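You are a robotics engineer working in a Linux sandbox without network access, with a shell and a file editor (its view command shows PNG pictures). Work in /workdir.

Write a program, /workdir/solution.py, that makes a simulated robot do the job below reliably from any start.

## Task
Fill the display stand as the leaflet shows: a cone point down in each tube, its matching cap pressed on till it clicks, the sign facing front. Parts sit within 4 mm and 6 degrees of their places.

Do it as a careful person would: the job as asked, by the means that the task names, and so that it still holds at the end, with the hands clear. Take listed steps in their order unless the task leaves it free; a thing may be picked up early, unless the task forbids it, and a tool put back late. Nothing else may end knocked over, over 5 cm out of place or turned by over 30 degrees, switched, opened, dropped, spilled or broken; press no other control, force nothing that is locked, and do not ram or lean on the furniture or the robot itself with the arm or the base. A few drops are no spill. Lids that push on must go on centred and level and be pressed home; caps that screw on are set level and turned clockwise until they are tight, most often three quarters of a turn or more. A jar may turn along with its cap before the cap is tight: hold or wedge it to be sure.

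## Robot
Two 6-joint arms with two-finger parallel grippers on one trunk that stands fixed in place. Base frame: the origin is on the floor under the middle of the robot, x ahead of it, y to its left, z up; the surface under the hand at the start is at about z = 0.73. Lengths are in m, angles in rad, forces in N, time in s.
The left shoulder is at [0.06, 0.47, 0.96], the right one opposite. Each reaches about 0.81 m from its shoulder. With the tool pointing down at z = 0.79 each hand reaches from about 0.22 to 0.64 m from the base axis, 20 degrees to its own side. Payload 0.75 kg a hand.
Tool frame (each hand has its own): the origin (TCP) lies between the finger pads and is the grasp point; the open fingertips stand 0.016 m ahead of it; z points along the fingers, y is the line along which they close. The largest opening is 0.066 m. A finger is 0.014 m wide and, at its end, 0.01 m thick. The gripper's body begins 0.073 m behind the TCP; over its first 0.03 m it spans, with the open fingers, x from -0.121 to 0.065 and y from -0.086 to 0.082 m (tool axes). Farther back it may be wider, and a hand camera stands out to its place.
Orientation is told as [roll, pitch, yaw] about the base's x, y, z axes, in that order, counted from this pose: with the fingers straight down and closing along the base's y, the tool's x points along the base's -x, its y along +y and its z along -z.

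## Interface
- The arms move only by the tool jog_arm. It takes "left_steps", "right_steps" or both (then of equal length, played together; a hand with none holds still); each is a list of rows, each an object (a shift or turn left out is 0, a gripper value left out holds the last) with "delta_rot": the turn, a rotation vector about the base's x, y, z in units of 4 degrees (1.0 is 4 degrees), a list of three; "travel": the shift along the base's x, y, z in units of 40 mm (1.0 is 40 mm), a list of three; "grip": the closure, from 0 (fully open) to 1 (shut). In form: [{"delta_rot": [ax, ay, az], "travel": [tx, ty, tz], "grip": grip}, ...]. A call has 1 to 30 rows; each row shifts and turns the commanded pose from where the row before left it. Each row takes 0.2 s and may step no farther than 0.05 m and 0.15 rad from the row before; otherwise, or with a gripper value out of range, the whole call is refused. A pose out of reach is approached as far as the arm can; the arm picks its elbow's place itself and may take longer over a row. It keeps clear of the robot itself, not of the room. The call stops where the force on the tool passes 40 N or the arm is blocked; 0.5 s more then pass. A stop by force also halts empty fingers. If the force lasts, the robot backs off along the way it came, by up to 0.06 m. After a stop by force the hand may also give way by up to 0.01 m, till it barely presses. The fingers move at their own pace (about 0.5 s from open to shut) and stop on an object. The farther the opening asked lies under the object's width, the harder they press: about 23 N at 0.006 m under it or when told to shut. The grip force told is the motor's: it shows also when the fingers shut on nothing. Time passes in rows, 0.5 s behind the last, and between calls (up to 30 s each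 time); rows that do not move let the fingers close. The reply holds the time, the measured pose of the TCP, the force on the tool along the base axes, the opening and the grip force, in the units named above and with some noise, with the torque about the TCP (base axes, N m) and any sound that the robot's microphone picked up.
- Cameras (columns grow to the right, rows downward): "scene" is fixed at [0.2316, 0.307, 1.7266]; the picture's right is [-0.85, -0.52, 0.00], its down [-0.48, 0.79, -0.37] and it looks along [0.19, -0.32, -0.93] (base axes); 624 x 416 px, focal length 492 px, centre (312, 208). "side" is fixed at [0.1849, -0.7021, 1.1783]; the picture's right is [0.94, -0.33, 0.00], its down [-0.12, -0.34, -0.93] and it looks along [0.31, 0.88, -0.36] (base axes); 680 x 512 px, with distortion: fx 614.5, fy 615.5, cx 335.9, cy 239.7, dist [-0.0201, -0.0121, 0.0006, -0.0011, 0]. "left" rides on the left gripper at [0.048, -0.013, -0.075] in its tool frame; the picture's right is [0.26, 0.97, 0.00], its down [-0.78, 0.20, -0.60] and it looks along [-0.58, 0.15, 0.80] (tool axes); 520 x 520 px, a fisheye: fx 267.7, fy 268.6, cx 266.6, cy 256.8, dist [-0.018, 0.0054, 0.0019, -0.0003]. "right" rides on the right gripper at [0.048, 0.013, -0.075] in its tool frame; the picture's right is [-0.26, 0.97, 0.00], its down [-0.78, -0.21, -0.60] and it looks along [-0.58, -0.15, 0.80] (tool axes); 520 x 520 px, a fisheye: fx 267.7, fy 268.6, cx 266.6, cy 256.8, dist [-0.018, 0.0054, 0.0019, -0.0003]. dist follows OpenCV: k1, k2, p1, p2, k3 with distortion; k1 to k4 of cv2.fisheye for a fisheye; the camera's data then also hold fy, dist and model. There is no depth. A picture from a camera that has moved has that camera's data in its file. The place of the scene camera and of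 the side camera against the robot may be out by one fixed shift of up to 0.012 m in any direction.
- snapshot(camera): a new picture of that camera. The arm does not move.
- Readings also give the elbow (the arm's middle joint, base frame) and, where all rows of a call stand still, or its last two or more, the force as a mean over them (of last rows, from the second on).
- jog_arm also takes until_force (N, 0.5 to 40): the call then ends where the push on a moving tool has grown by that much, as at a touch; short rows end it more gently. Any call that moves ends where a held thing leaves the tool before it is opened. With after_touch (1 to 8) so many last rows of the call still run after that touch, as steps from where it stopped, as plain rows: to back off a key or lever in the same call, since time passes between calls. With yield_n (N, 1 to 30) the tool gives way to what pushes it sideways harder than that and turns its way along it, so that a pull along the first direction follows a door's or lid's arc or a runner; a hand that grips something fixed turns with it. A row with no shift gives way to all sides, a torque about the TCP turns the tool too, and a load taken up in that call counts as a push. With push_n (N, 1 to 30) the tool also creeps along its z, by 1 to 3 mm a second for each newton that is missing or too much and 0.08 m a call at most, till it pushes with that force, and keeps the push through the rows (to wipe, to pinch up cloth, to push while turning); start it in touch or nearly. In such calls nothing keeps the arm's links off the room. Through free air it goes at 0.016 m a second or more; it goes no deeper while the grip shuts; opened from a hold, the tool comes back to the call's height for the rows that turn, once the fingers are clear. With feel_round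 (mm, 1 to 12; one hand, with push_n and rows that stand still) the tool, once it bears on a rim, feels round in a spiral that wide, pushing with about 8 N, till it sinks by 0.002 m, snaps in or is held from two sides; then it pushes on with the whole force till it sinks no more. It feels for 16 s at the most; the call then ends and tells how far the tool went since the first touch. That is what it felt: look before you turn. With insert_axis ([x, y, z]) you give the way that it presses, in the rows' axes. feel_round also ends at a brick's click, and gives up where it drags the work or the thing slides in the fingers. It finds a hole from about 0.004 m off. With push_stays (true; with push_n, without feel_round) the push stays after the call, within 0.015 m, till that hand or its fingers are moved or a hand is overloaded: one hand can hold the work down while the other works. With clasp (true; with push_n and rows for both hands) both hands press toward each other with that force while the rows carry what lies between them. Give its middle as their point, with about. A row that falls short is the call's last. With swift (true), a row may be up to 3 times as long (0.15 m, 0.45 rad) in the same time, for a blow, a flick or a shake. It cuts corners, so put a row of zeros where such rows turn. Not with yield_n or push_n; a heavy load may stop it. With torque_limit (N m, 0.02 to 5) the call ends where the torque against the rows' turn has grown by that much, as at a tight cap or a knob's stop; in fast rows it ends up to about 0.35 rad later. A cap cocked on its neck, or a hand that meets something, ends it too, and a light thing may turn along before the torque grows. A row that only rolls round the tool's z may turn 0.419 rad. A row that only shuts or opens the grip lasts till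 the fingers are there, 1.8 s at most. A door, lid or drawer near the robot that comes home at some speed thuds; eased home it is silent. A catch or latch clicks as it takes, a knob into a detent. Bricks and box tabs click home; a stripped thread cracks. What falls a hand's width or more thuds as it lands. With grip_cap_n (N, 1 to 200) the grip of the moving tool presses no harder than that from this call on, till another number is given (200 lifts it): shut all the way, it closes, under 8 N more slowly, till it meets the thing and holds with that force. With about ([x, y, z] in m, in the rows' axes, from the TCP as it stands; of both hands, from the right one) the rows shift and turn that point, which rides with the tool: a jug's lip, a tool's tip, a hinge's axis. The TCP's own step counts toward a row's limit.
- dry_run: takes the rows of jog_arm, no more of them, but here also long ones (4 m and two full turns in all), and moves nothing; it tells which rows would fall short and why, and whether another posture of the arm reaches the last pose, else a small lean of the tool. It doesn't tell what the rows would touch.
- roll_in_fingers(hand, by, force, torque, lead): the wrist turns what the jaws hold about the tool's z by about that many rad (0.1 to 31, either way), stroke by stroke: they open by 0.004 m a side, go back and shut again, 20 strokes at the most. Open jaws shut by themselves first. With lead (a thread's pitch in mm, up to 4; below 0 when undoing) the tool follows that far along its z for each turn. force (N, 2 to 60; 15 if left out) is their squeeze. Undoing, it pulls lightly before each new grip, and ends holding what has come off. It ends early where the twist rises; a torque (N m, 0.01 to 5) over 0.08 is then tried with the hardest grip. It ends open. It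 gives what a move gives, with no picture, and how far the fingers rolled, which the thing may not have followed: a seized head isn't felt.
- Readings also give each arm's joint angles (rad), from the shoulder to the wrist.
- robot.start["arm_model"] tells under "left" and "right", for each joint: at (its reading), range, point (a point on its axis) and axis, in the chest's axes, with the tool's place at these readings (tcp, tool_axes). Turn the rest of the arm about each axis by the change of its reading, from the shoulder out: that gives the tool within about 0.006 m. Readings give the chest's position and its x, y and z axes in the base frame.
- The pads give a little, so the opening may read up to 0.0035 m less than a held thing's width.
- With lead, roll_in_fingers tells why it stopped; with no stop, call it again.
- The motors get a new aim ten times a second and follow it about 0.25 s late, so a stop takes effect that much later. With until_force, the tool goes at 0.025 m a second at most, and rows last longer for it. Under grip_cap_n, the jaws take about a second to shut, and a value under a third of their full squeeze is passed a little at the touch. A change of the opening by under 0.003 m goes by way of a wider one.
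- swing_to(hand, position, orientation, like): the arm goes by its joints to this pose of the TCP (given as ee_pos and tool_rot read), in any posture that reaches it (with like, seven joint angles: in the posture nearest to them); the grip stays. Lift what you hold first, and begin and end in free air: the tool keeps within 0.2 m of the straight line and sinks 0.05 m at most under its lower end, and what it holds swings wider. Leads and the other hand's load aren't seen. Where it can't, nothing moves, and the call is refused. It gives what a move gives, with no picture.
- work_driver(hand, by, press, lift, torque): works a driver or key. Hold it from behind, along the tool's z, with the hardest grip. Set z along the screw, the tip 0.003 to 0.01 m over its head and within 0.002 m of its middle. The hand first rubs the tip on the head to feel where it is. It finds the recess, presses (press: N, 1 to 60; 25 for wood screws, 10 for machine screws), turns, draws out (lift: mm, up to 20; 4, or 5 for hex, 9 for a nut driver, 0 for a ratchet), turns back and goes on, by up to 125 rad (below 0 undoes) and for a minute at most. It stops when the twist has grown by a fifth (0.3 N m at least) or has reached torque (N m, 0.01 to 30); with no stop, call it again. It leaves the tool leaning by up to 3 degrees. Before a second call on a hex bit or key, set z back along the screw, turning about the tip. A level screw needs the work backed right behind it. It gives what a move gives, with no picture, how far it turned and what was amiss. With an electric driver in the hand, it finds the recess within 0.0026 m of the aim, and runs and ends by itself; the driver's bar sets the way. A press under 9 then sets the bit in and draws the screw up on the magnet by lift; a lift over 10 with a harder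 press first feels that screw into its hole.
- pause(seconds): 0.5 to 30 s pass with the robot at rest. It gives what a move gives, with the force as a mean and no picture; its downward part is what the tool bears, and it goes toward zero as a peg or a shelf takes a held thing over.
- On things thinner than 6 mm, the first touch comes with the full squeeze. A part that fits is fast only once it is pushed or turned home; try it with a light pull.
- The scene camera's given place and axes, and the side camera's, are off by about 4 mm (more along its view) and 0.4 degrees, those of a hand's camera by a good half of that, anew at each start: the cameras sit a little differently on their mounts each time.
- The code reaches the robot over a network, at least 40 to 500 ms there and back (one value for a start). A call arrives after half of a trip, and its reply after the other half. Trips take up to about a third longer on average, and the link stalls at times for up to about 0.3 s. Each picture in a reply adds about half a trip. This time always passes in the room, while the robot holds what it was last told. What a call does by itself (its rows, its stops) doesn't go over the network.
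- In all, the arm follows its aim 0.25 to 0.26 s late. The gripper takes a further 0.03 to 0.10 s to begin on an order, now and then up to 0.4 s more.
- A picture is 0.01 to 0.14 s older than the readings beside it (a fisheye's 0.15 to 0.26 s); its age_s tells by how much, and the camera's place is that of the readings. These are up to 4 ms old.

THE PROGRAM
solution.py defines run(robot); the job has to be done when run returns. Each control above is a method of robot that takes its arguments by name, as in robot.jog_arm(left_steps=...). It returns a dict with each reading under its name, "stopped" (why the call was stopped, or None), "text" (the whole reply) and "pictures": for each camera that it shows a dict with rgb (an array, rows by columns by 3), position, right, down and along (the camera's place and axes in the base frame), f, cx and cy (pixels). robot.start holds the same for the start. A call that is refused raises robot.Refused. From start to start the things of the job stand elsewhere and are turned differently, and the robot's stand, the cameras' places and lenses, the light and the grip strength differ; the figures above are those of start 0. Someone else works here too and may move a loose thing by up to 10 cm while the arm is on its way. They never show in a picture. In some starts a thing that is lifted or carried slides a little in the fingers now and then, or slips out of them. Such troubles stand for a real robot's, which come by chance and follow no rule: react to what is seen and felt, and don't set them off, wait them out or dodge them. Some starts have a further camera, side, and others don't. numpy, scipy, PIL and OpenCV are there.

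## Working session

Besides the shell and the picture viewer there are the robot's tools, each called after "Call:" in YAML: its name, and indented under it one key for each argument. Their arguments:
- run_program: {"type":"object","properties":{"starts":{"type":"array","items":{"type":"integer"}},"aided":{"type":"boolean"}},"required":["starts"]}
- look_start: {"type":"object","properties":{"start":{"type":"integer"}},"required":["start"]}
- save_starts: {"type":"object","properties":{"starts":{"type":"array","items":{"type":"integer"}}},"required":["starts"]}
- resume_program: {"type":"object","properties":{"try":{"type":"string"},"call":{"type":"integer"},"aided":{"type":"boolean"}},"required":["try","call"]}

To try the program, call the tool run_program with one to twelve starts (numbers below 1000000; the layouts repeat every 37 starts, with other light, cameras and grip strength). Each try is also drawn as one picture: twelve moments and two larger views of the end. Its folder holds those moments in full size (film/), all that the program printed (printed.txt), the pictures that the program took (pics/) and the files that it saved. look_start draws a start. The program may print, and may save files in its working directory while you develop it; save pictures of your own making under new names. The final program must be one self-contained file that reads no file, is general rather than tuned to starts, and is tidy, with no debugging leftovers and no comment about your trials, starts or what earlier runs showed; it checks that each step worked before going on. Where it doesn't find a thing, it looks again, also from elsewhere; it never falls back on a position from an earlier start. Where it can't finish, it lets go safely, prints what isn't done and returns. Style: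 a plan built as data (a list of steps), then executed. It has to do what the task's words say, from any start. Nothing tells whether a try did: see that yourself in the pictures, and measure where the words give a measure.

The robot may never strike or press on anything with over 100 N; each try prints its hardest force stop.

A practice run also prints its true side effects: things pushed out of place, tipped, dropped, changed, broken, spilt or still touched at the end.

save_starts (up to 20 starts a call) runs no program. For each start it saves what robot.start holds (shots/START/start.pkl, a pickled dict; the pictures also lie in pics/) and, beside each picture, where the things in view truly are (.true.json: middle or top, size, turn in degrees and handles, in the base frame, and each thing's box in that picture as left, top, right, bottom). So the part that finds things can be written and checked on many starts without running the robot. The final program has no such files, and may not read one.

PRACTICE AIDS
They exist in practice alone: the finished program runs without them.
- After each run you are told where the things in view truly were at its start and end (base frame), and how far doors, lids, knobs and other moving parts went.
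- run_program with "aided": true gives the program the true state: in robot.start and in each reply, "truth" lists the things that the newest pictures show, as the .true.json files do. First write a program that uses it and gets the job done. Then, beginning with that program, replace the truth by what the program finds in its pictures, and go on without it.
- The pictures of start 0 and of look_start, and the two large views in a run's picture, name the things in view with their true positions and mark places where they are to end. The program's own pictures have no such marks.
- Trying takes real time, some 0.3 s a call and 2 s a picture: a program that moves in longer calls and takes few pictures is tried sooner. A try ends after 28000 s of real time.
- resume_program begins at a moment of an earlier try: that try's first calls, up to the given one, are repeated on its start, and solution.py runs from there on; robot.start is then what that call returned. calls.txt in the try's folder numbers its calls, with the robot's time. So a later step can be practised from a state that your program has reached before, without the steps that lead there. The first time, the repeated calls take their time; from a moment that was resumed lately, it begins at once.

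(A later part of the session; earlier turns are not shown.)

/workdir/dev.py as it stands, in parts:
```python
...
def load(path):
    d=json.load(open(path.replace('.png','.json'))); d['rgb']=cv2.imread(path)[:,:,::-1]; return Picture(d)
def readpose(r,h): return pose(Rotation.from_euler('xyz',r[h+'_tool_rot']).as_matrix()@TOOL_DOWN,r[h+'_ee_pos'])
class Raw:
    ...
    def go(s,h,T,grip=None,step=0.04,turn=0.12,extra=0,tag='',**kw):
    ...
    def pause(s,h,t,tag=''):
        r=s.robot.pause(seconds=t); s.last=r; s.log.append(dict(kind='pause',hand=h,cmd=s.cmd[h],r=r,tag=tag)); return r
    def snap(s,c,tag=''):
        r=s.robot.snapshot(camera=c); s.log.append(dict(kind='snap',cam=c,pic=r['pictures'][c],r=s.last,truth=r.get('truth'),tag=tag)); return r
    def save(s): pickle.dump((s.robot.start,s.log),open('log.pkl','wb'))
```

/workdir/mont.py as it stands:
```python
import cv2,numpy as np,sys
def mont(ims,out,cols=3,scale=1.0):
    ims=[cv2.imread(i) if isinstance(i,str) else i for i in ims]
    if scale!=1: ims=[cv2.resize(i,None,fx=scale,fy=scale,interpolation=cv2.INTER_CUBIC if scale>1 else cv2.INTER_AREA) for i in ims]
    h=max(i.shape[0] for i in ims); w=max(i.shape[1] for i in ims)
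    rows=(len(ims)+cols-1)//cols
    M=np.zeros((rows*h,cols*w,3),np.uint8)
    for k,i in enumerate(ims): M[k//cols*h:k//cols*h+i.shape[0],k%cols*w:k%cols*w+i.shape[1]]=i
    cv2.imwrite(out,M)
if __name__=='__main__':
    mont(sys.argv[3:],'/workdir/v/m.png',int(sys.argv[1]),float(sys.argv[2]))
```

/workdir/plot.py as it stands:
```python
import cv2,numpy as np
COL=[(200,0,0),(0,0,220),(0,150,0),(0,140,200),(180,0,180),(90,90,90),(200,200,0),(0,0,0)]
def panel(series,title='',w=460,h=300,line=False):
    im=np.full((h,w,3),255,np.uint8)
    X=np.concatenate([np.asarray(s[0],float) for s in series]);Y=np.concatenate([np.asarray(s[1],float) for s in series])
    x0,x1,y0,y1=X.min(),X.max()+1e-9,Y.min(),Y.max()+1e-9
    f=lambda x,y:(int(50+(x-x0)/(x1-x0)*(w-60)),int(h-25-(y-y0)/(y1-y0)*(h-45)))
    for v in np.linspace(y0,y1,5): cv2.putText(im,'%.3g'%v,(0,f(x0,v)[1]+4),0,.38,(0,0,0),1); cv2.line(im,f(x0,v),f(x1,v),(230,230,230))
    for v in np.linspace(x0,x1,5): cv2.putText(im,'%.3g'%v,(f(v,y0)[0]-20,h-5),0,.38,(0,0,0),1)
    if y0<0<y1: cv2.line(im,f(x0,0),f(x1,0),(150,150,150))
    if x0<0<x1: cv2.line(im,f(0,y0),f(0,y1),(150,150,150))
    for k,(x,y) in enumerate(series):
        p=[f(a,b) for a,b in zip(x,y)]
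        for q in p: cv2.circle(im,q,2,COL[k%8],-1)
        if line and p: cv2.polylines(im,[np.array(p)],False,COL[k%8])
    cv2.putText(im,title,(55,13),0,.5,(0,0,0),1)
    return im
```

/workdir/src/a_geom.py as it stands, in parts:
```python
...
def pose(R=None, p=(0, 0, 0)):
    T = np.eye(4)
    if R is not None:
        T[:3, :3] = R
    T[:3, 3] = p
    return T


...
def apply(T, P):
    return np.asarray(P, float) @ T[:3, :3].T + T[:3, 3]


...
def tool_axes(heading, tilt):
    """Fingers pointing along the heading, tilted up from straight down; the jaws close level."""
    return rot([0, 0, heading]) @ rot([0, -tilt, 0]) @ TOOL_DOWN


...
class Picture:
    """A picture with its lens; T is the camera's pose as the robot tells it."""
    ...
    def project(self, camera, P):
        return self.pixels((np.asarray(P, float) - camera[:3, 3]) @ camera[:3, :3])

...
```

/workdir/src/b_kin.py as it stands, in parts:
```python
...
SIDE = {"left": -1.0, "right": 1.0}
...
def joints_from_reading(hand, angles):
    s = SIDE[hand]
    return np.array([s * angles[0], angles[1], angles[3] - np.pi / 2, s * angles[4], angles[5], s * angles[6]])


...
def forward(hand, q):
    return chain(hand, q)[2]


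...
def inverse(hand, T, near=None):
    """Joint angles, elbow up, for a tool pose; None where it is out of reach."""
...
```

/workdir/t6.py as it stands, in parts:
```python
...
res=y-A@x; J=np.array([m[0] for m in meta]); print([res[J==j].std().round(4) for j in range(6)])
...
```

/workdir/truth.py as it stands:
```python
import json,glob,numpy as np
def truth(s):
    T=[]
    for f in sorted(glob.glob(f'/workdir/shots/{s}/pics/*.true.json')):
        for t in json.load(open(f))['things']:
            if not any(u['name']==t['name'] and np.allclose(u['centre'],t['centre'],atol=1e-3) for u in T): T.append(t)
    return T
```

View /workdir/v/m.png

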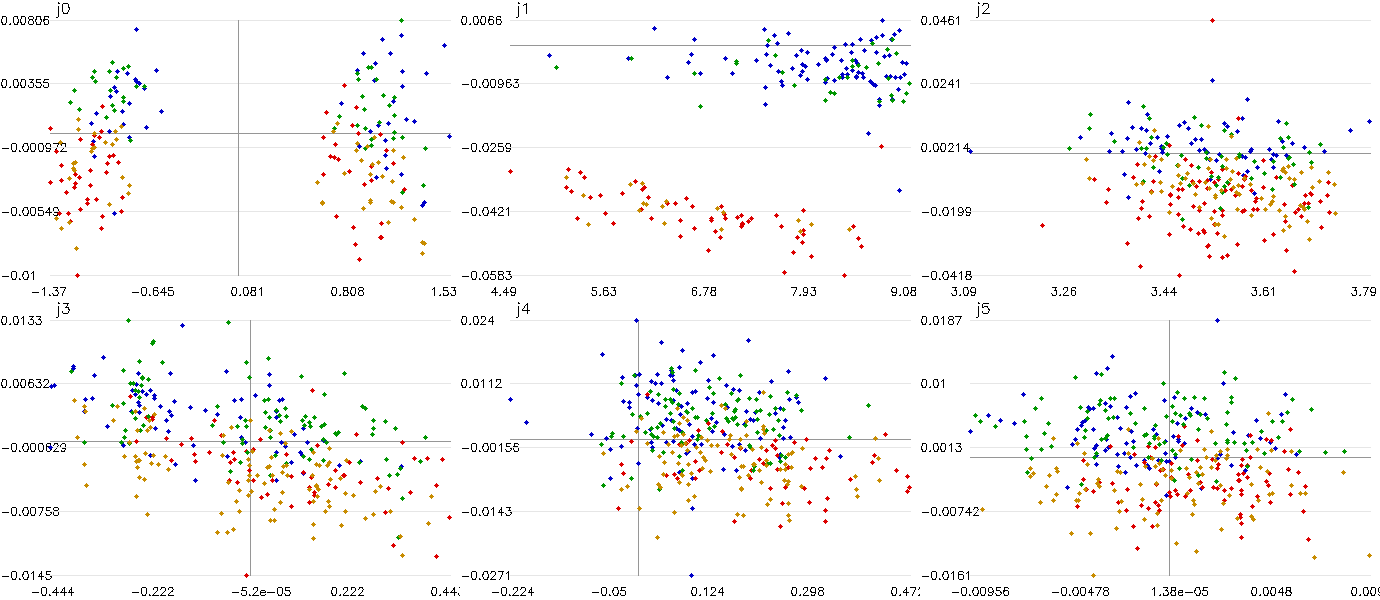

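```bash
cd /workdir; cat >> t6.py <<'E'
P=[]
for j in (0,3,5):
  for k in (0,1,2):
    idx=[i for i,m in enumerate(meta) if m[0]==j and m[1]['k']==k]
    order={id(d):n for n,d in enumerate(D)}
    P.append(panel([([order[id(meta[i][1])] for i in idx if meta[i][1]['tag']==t],[res[i] for i in idx if meta[i][1]['tag']==t]) for t in('big','small')],f'j{j} arm{k}',h=240))
mont(P,'v/m.png',3)
E
python3 t6.py >/dev/null
```

```text
(no output)
```

View /workdir/v/m.png

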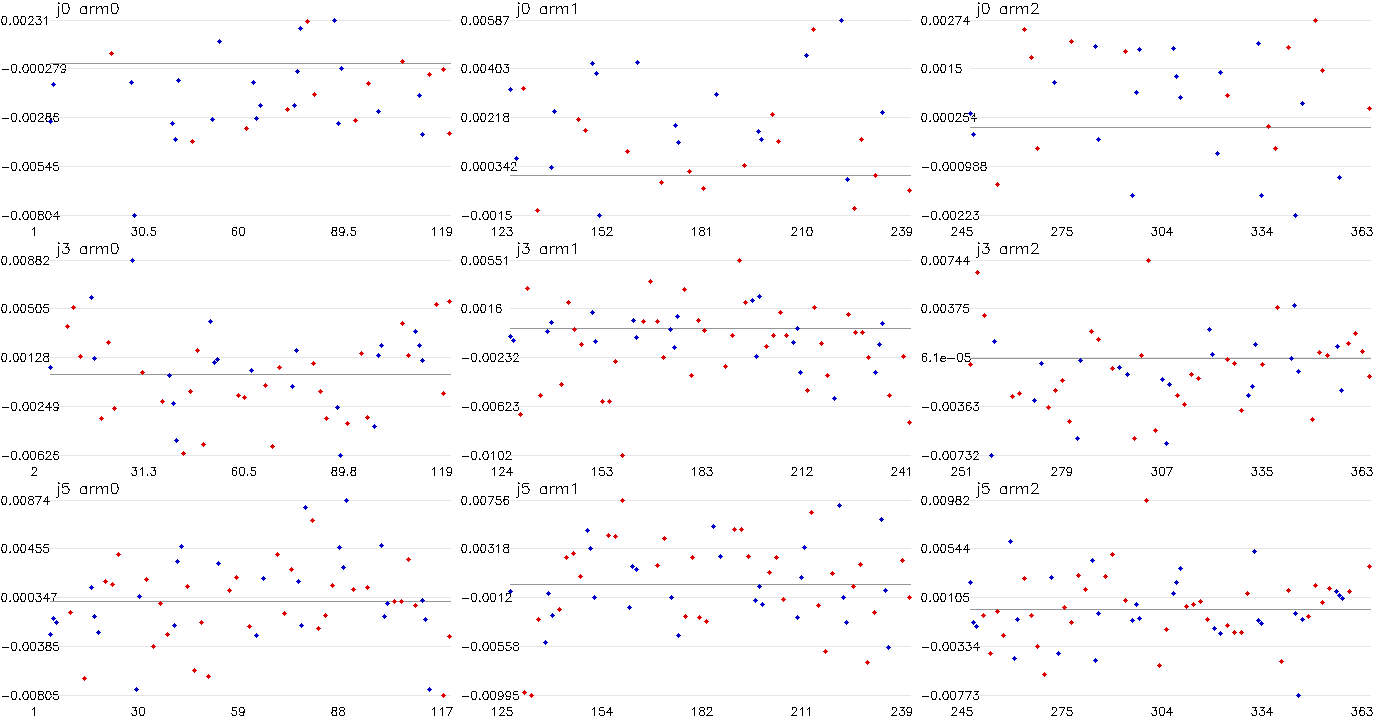

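```bash
cd /workdir; cat > solution.py <<'E'
import sys; sys.path.insert(0,'/workdir')
from dev import *
def run(robot):
    R=Raw(robot); h='left'
    q0=joints_from_reading(h,robot.start[h+'_joint angles'])
    R.cmd[h]=forward(h,q0+[0,-.024,-.006,0,0,0])
    q=inverse(h,pose(tool_axes(-.3,.3),[.42,.25,.95]))
    R.go(h,forward(h,q+[0,-.045,0,0,0,0]))
    R.go(h,forward(h,q+[0,-.005,0,0,0,0]),step=.005)
    base=q+[0,-.025,0,0,0,0]
    R.go(h,forward(h,base)); R.pause(h,2)
    for wig in (0,1):
      for j,st in ((0,.001),(2,.002),(4,.002),(3,.002)):
        c=base.copy(); k=0
        for d in [1]*10+[-1]*14+[1]*4:
            c[j]+=d*st; k+=1
            R.go(h,forward(h,c+[0,wig*.006*(-1)**k,0,0,0,0]),tag=f'{wig}_{j}')
    c=base.copy()
    for d in [1]*10+[-1]*20+[1]*16:
        c[1]+=d*.004
        R.go(h,forward(h,c),tag='s_1')
    print(robot.dry_run(left_steps=[{'travel':[1,0,0]},{'travel':[10,0,0]}])['text'])
    R.save()
E
```

```text
(no output)
```

Call:
run_program:
  starts: [11]

```text
start 11: the program ran to its end; ended at 261 s after 275 calls; force stops 0; side effects: none; picture: runs/006_start11/film.png
truly, at the start (base frame, m): display stand middle [0.345, 0.0, 0.758], turned -89.0 degrees; clear tube middle [0.463, 0.281, 0.795], turned -101.0 degrees; brown cone middle [0.489, -0.143, 0.792], turned -100.0 degrees; clear tube middle [0.454, 0.236, 0.795], turned -101.0 degrees; white cone middle [0.401, -0.127, 0.792], turned -100.0 degrees; clear tube middle [0.446, 0.191, 0.795], turned -101.0 degrees; pink cone middle [0.445, -0.135, 0.792], turned -100.0 degrees; clear tube middle [0.508, 0.273, 0.795], turned -101.0 degrees; brown cone middle [0.482, -0.18, 0.792], turned -100.0 degrees; clear tube middle [0.499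, 0.227, 0.795], turned -101.0 degrees; white cone middle [0.394, -0.164, 0.792], turned -100.0 degrees; clear tube middle [0.491, 0.182, 0.795], turned -101.0 degrees; pink cone middle [0.438, -0.172, 0.792], turned -100.0 degrees; sign middle [0.259, -0.211, 0.757], turned -58.0 degrees; brown cap middle [0.211, 0.083, 0.738], turned 59.0 degrees; white cap middle [0.257, 0.154, 0.738], turned -53.0 degrees
truly, at the end (base frame, m): display stand middle [0.345, 0.0, 0.758], turned -89.0 degrees; clear tube middle [0.463, 0.281, 0.795], turned -101.0 degrees; brown cone middle [0.489, -0.143, 0.792], turned -100.0 degrees; clear tube middle [0.454, 0.236, 0.795], turned -101.0 degrees; white cone middle [0.401, -0.127, 0.792], turned -100.0 degrees; clear tube middle [0.446, 0.191, 0.795], turned -101.0 degrees; pink cone middle [0.445, -0.135, 0.792], turned -100.0 degrees; clear tube middle [0.508, 0.273, 0.795], turned -101.0 degrees; brown cone middle [0.482, -0.18, 0.792], turned -100.0 degrees; clear tube middle [0.499, 0.227, 0.795], turned -101.0 degrees; white cone middle [0.394, -0.164, 0.792], turned -100.0 degrees; clear tube middle [0.491, 0.182, 0.795], turned -101.0 degrees; pink cone middle [0.438, -0.172, 0.792], turned -100.0 degrees; sign middle [0.259, -0.211, 0.757], turned -58.0 degrees; brown cap middle [0.211, 0.083, 0.738], turned 59.0 degrees; white cap middle [0.257, 0.154, 0.738], turned -53.0 degrees
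left hand would fall short: row 2 (row 2: the arm is stretched; short by 0.2 m and 0.0 rad; no clear posture reaches the last pose from here)
```

```bash
cd /workdir; cat > t7.py <<'E'
from dev import *
from plot import panel
st,L=pickle.load(open(sorted(glob.glob('runs/*_start11/log.pkl'))[-1],'rb'));h='left';P=[]
for tag in [f'{w}_{j}' for w in (0,1) for j in (0,2,4,3)]+['s_1']:
    E=[e for e in L if e['tag']==tag]; j=int(tag[-1]); n=np.arange(len(E))
    QC=np.array([inverse(h,e['cmd']) for e in E]);QR=np.array([joints_from_reading(h,e['r'][h+'_joint angles']) for e in E]);QP=np.array([inverse(h,readpose(e['r'],h)) for e in E])
    P.append(panel([(n,QC[:,j]),(n,QR[:,j]),(n,QP[:,j])],tag,line=True))
    print(tag,np.ptp(QR,axis=0))
mont(P,'v/m.png',3)
E
python3 t7.py
```

```text
0_0 [0.01  0.003 0.004 0.004 0.009 0.007]
0_2 [0.    0.002 0.022 0.005 0.009 0.002]
0_4 [0.002 0.002 0.006 0.009 0.019 0.006]
0_3 [0.002 0.    0.003 0.03  0.007 0.008]
1_0 [0.013 0.001 0.003 0.007 0.009 0.01 ]
1_2 [0.002 0.    0.019 0.009 0.007 0.01 ]
1_4 [0.002 0.    0.002 0.007 0.028 0.009]
1_3 [0.002 0.001 0.002 0.028 0.01  0.012]
s_1 [0.004 0.051 0.004 0.009 0.014 0.005]
```

View /workdir/v/m.png

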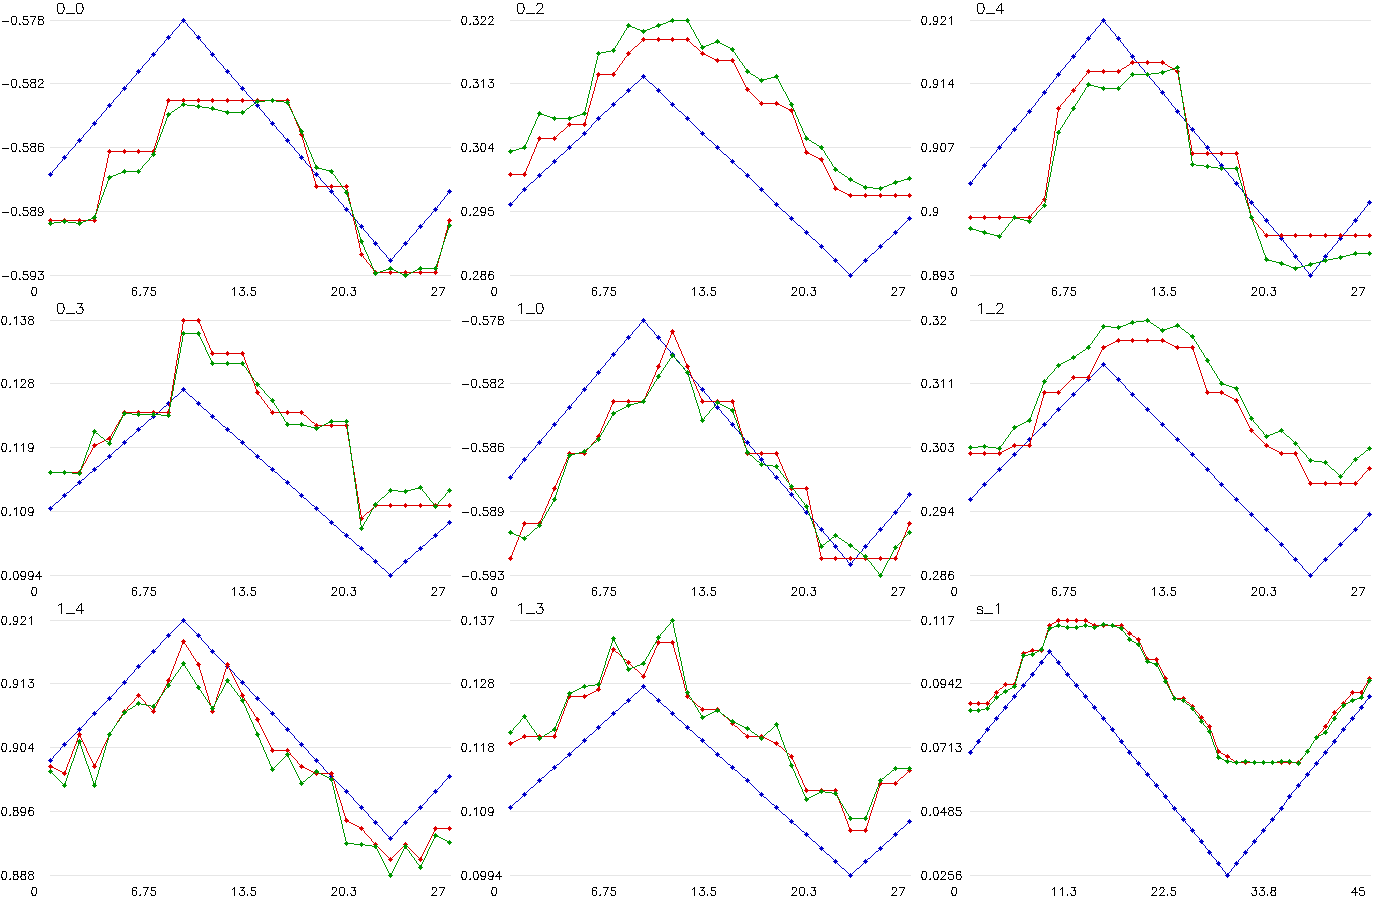

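```bash
cd /workdir; cat > t8.py <<'E'
from dev import *
from plot import panel
st,L=pickle.load(open(sorted(glob.glob('runs/*_start11/log.pkl'))[-1],'rb'));h='left';P=[]
eul=lambda T:Rotation.from_matrix(T[:3,:3]@TOOL_DOWN).as_euler('xyz')
for tag in ['0_0','0_4','0_3']:
    E=[e for e in L if e['tag']==tag]; n=np.arange(len(E))
    C=np.array([np.r_[e['cmd'][:3,3],eul(e['cmd'])] for e in E]);Rd=np.array([np.r_[e['r'][h+'_ee_pos'],e['r'][h+'_tool_rot']] for e in E])
    m=C.mean(0);mr=Rd.mean(0)
    P.append(panel([(n,C[:,j]-m[j]+.004*j) for j in range(3)]+[(n,Rd[:,j]-mr[j]+.004*j) for j in range(3)],tag+' pos',line=True,w=700))
    P.append(panel([(n,C[:,j]-m[j]+.02*(j-3)) for j in range(3,6)]+[(n,Rd[:,j]-mr[j]+.02*(j-3)) for j in range(3,6)],tag+' eul',line=True,w=700))
mont(P,'v/m.png',2)
E
python3 t8.py
```

```text
(no output)
```

View /workdir/v/m.png

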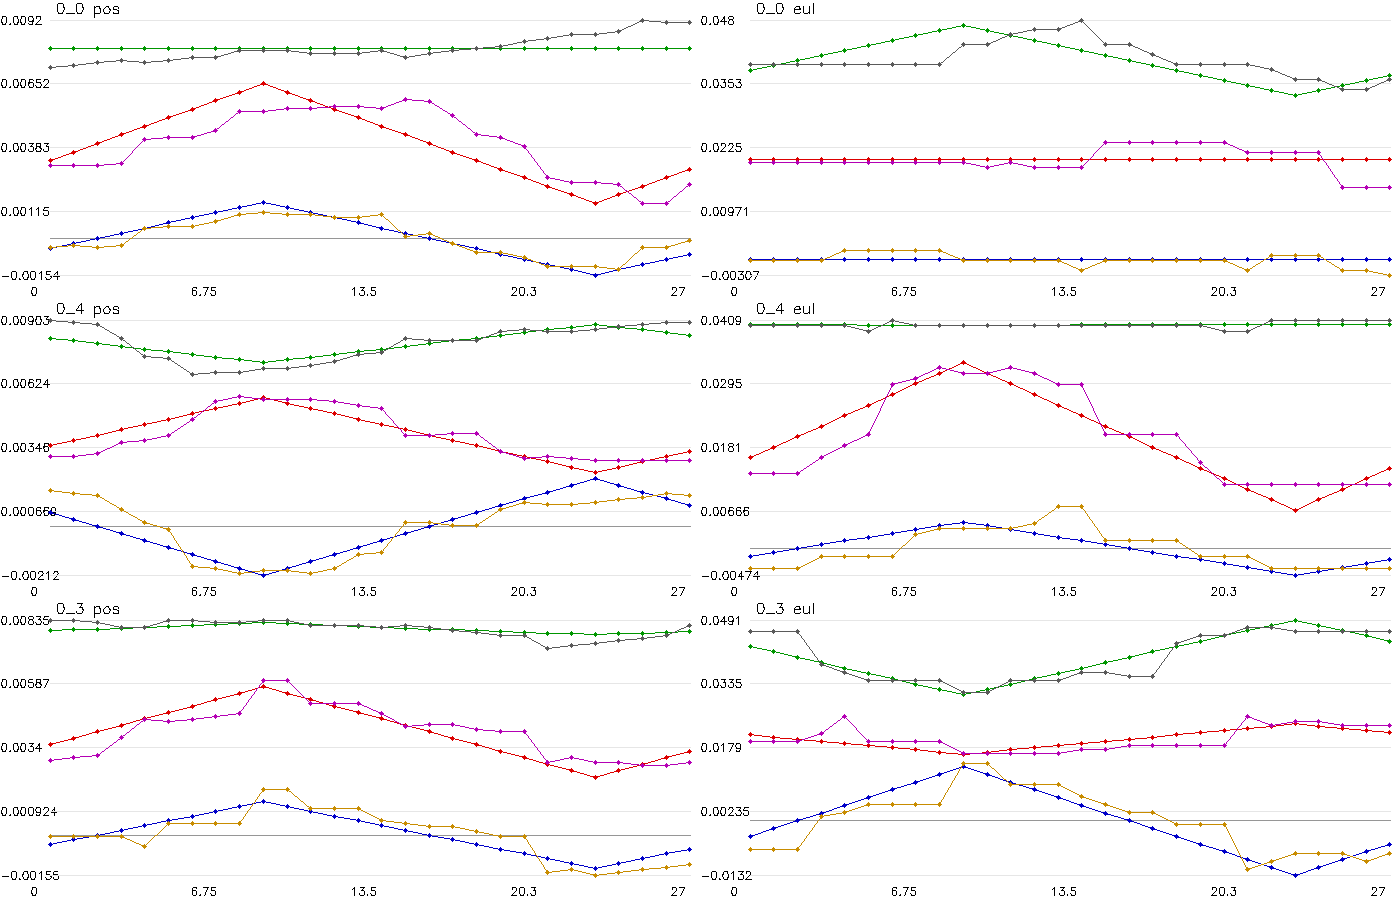

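```bash
cd /workdir; cat > solution.py <<'E'
import sys; sys.path.insert(0,'/workdir')
from dev import *
def run(robot):
    R=Raw(robot); h='right'
    for h in SIDE:
        q0=joints_from_reading(h,robot.start[h+'_joint angles'])
        R.cmd[h]=forward(h,q0+[0,-.024,-.006,0,0,0])
    R.go('left',pose(tool_axes(0,0),[.33,.44,.86]))
    C=Picture(robot.start['pictures']['side']).T; h='right'
    p=apply(C,[0,.09,.42]); z=C[:3,1]
    for name,y in (('alongy',C[:3,2]),('alongx',C[:3,0]),('alongx2',-C[:3,0])):
        T=pose(np.column_stack([np.cross(y,z),y,z]),p)
        R.go(h,T,grip=0,extra=2); R.snap('side',name)
        if name=='alongx': R.go(h,T,grip=.7,extra=3); R.snap('side',name+'c')
    R.go(h,pose(tool_axes(0,0),[.36,-.42,.86]))
    for h in SIDE:
        for g in (0,.25,.5,.7,.85,1):
            R.go(h,R.cmd[h],grip=g,extra=3); R.snap(h,'g')
    R.save()
E
```

```text
(no output)
```

Call:
run_program:
  starts: [0]

```text
start 0: the program ran to its end; ended at 41 s after 34 calls; force stops 0; side effects: none; picture: runs/007_start0/film.png
truly, at the start (base frame, m): display stand middle [0.431, 0.054, 0.758], turned -172.0 degrees; clear tube middle [0.58, 0.376, 0.795], turned -113.0 degrees; brown cone middle [0.45, -0.069, 0.792], turned -61.0 degrees; clear tube middle [0.562, 0.334, 0.795], turned -113.0 degrees; white cone middle [0.371, -0.112, 0.792], turned -61.0 degrees; clear tube middle [0.545, 0.291, 0.795], turned -113.0 degrees; pink cone middle [0.411, -0.09, 0.792], turned -61.0 degrees; clear tube middle [0.622, 0.358, 0.795], turned -113.0 degrees; brown cone middle [0.468, -0.102, 0.792], turned -61.0 degrees; clear tube middle [0.605, 0.316, 0.795], turned -113.0 degrees; white cone middle [0.389, -0.145, 0.792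], turned -61.0 degrees; clear tube middle [0.587, 0.273, 0.795], turned -113.0 degrees; pink cone middle [0.429, -0.124, 0.792], turned -61.0 degrees; sign middle [0.624, -0.186, 0.757], turned -123.0 degrees; brown cap middle [0.483, 0.157, 0.738], turned 143.0 degrees; white cap middle [0.47, 0.37, 0.738], turned -109.0 degrees
truly, at the end (base frame, m): display stand middle [0.431, 0.054, 0.758], turned -172.0 degrees; clear tube middle [0.58, 0.376, 0.795], turned -113.0 degrees; brown cone middle [0.45, -0.069, 0.792], turned -61.0 degrees; clear tube middle [0.562, 0.334, 0.795], turned -113.0 degrees; white cone middle [0.371, -0.112, 0.792], turned -61.0 degrees; clear tube middle [0.545, 0.291, 0.795], turned -113.0 degrees; pink cone middle [0.411, -0.09, 0.792], turned -61.0 degrees; clear tube middle [0.622, 0.358, 0.795], turned -113.0 degrees; brown cone middle [0.468, -0.102, 0.792], turned -61.0 degrees; clear tube middle [0.605, 0.316, 0.795], turned -113.0 degrees; white cone middle [0.389, -0.145, 0.792], turned -61.0 degrees; clear tube middle [0.587, 0.273, 0.795], turned -113.0 degrees; pink cone middle [0.429, -0.124, 0.792], turned -61.0 degrees; sign middle [0.624, -0.186, 0.757], turned -123.0 degrees; brown cap middle [0.483, 0.157, 0.738], turned 143.0 degrees; white cap middle [0.47, 0.37, 0.738], turned -109.0 degrees
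```

```bash
cd /workdir; cat > t9.py <<'E'
from dev import *
st,L=pickle.load(open(sorted(glob.glob('runs/*_start0/log.pkl'))[-1],'rb'));P=[]
for e in L:
    if e['kind']=='snap' and e['cam']=='side' and e['tag']!='alongx2':
        pic=Picture(e['pic']); T=readpose(e['r'],'right'); print(e['tag'],e['r']['right_grip_width'])
        u,v=np.meshgrid(np.arange(-.15,.11,.0004),np.arange(-.24,.04,.0004))
        ax=0 if e['tag']=='alongy' else 1
        Q=np.zeros(u.shape+(3,)); Q[...,ax]=u+(.02 if ax else 0); Q[...,2]=v
        px=pic.project(pic.T,apply(T,Q)).astype(np.float32)
        im=cv2.remap(pic.rgb,px[...,0],px[...,1],cv2.INTER_CUBIC)[:,:,::-1]; im=(255*(im/255.)**.55).astype(np.uint8).copy()
        for k in range(-14,12,2):
            x=int((k*.01+.15-(.02 if ax else 0))/.0004); cv2.line(im,(x,0),(x,700),(0,0,255) if k==0 else (255,200,100)); cv2.putText(im,str(k*10),(x-12,695),0,.35,(0,0,200))
        for k in range(-24,4,2):
            y=int((k*.01+.24)/.0004); cv2.line(im,(0,y),(650,y),(0,0,255) if k==0 else (255,200,100)); cv2.putText(im,str(k*10),(0,y),0,.35,(0,0,200))
        P.append(im)
mont(P,'v/m.png',3)
E
python3 t9.py
```

```text
alongy 0.066
alongx 0.066
alongxc 0.0203
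```

View /workdir/v/m.png

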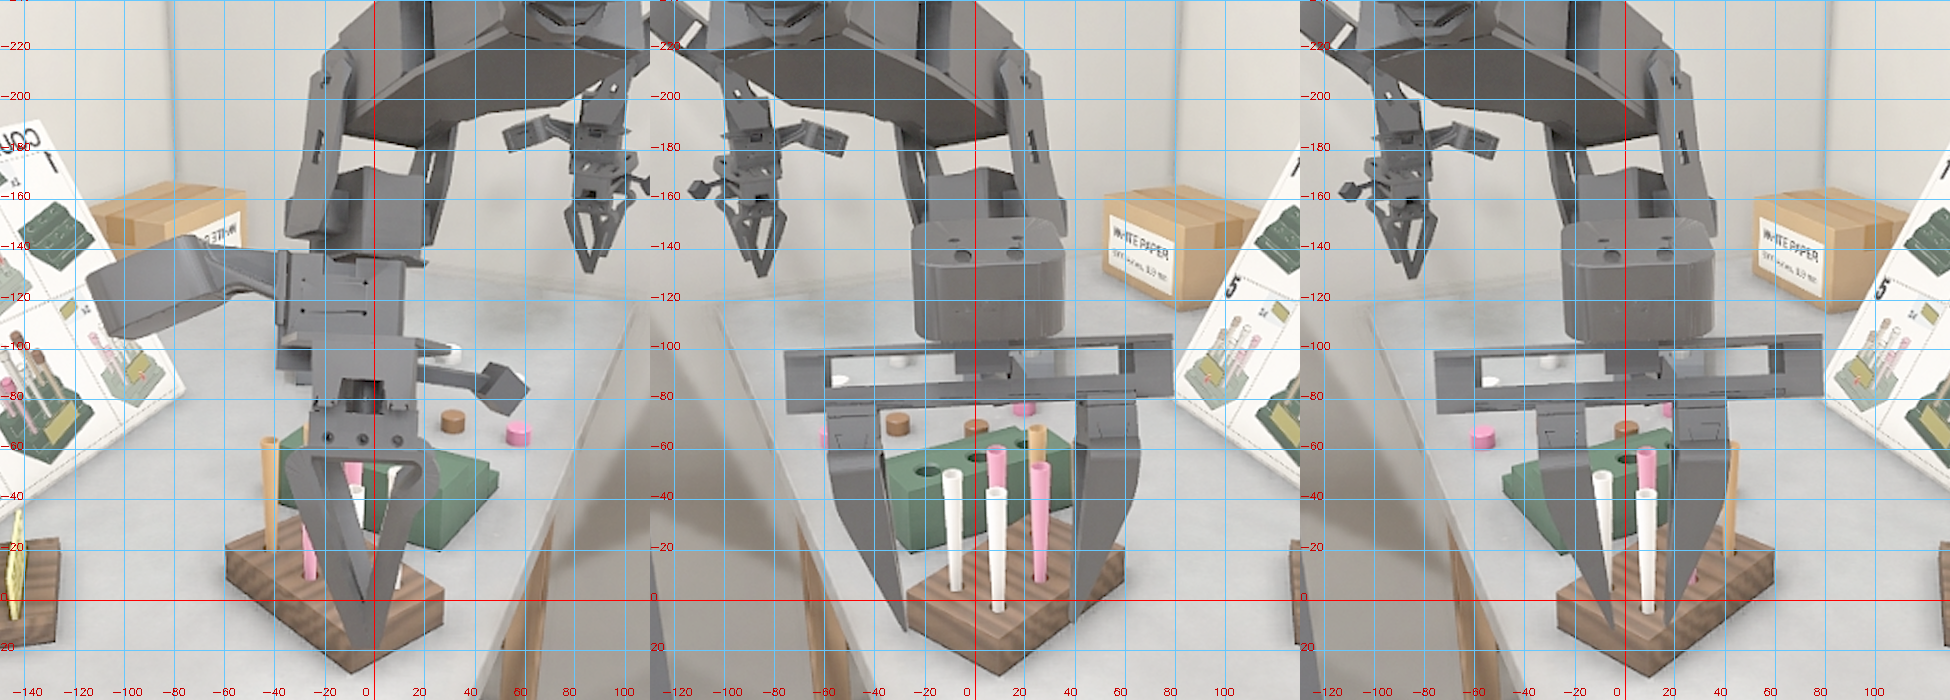

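```bash
cd /workdir
cat > t10.py <<'E'
from dev import *
st,L=pickle.load(open(sorted(glob.glob('runs/*_start0/log.pkl'))[-1],'rb'));P=[]
for e in L:
    if e['kind']=='snap' and e['tag']=='g':
        w=e['r'][e['cam']+'_grip_width']
        if not(w>.06 or .015<w<.025): continue
        print(e['cam'],w)
        im=e['pic']['rgb'][160:300,170:370,::-1]; im=(255*(im/255.)**.55).astype(np.uint8)
        P.append(im)
mont(P,'v/m.png',2,4)
E
python3 t10.py
```

```text
left 0.0659
left 0.0201
right 0.0656
right 0.02
```

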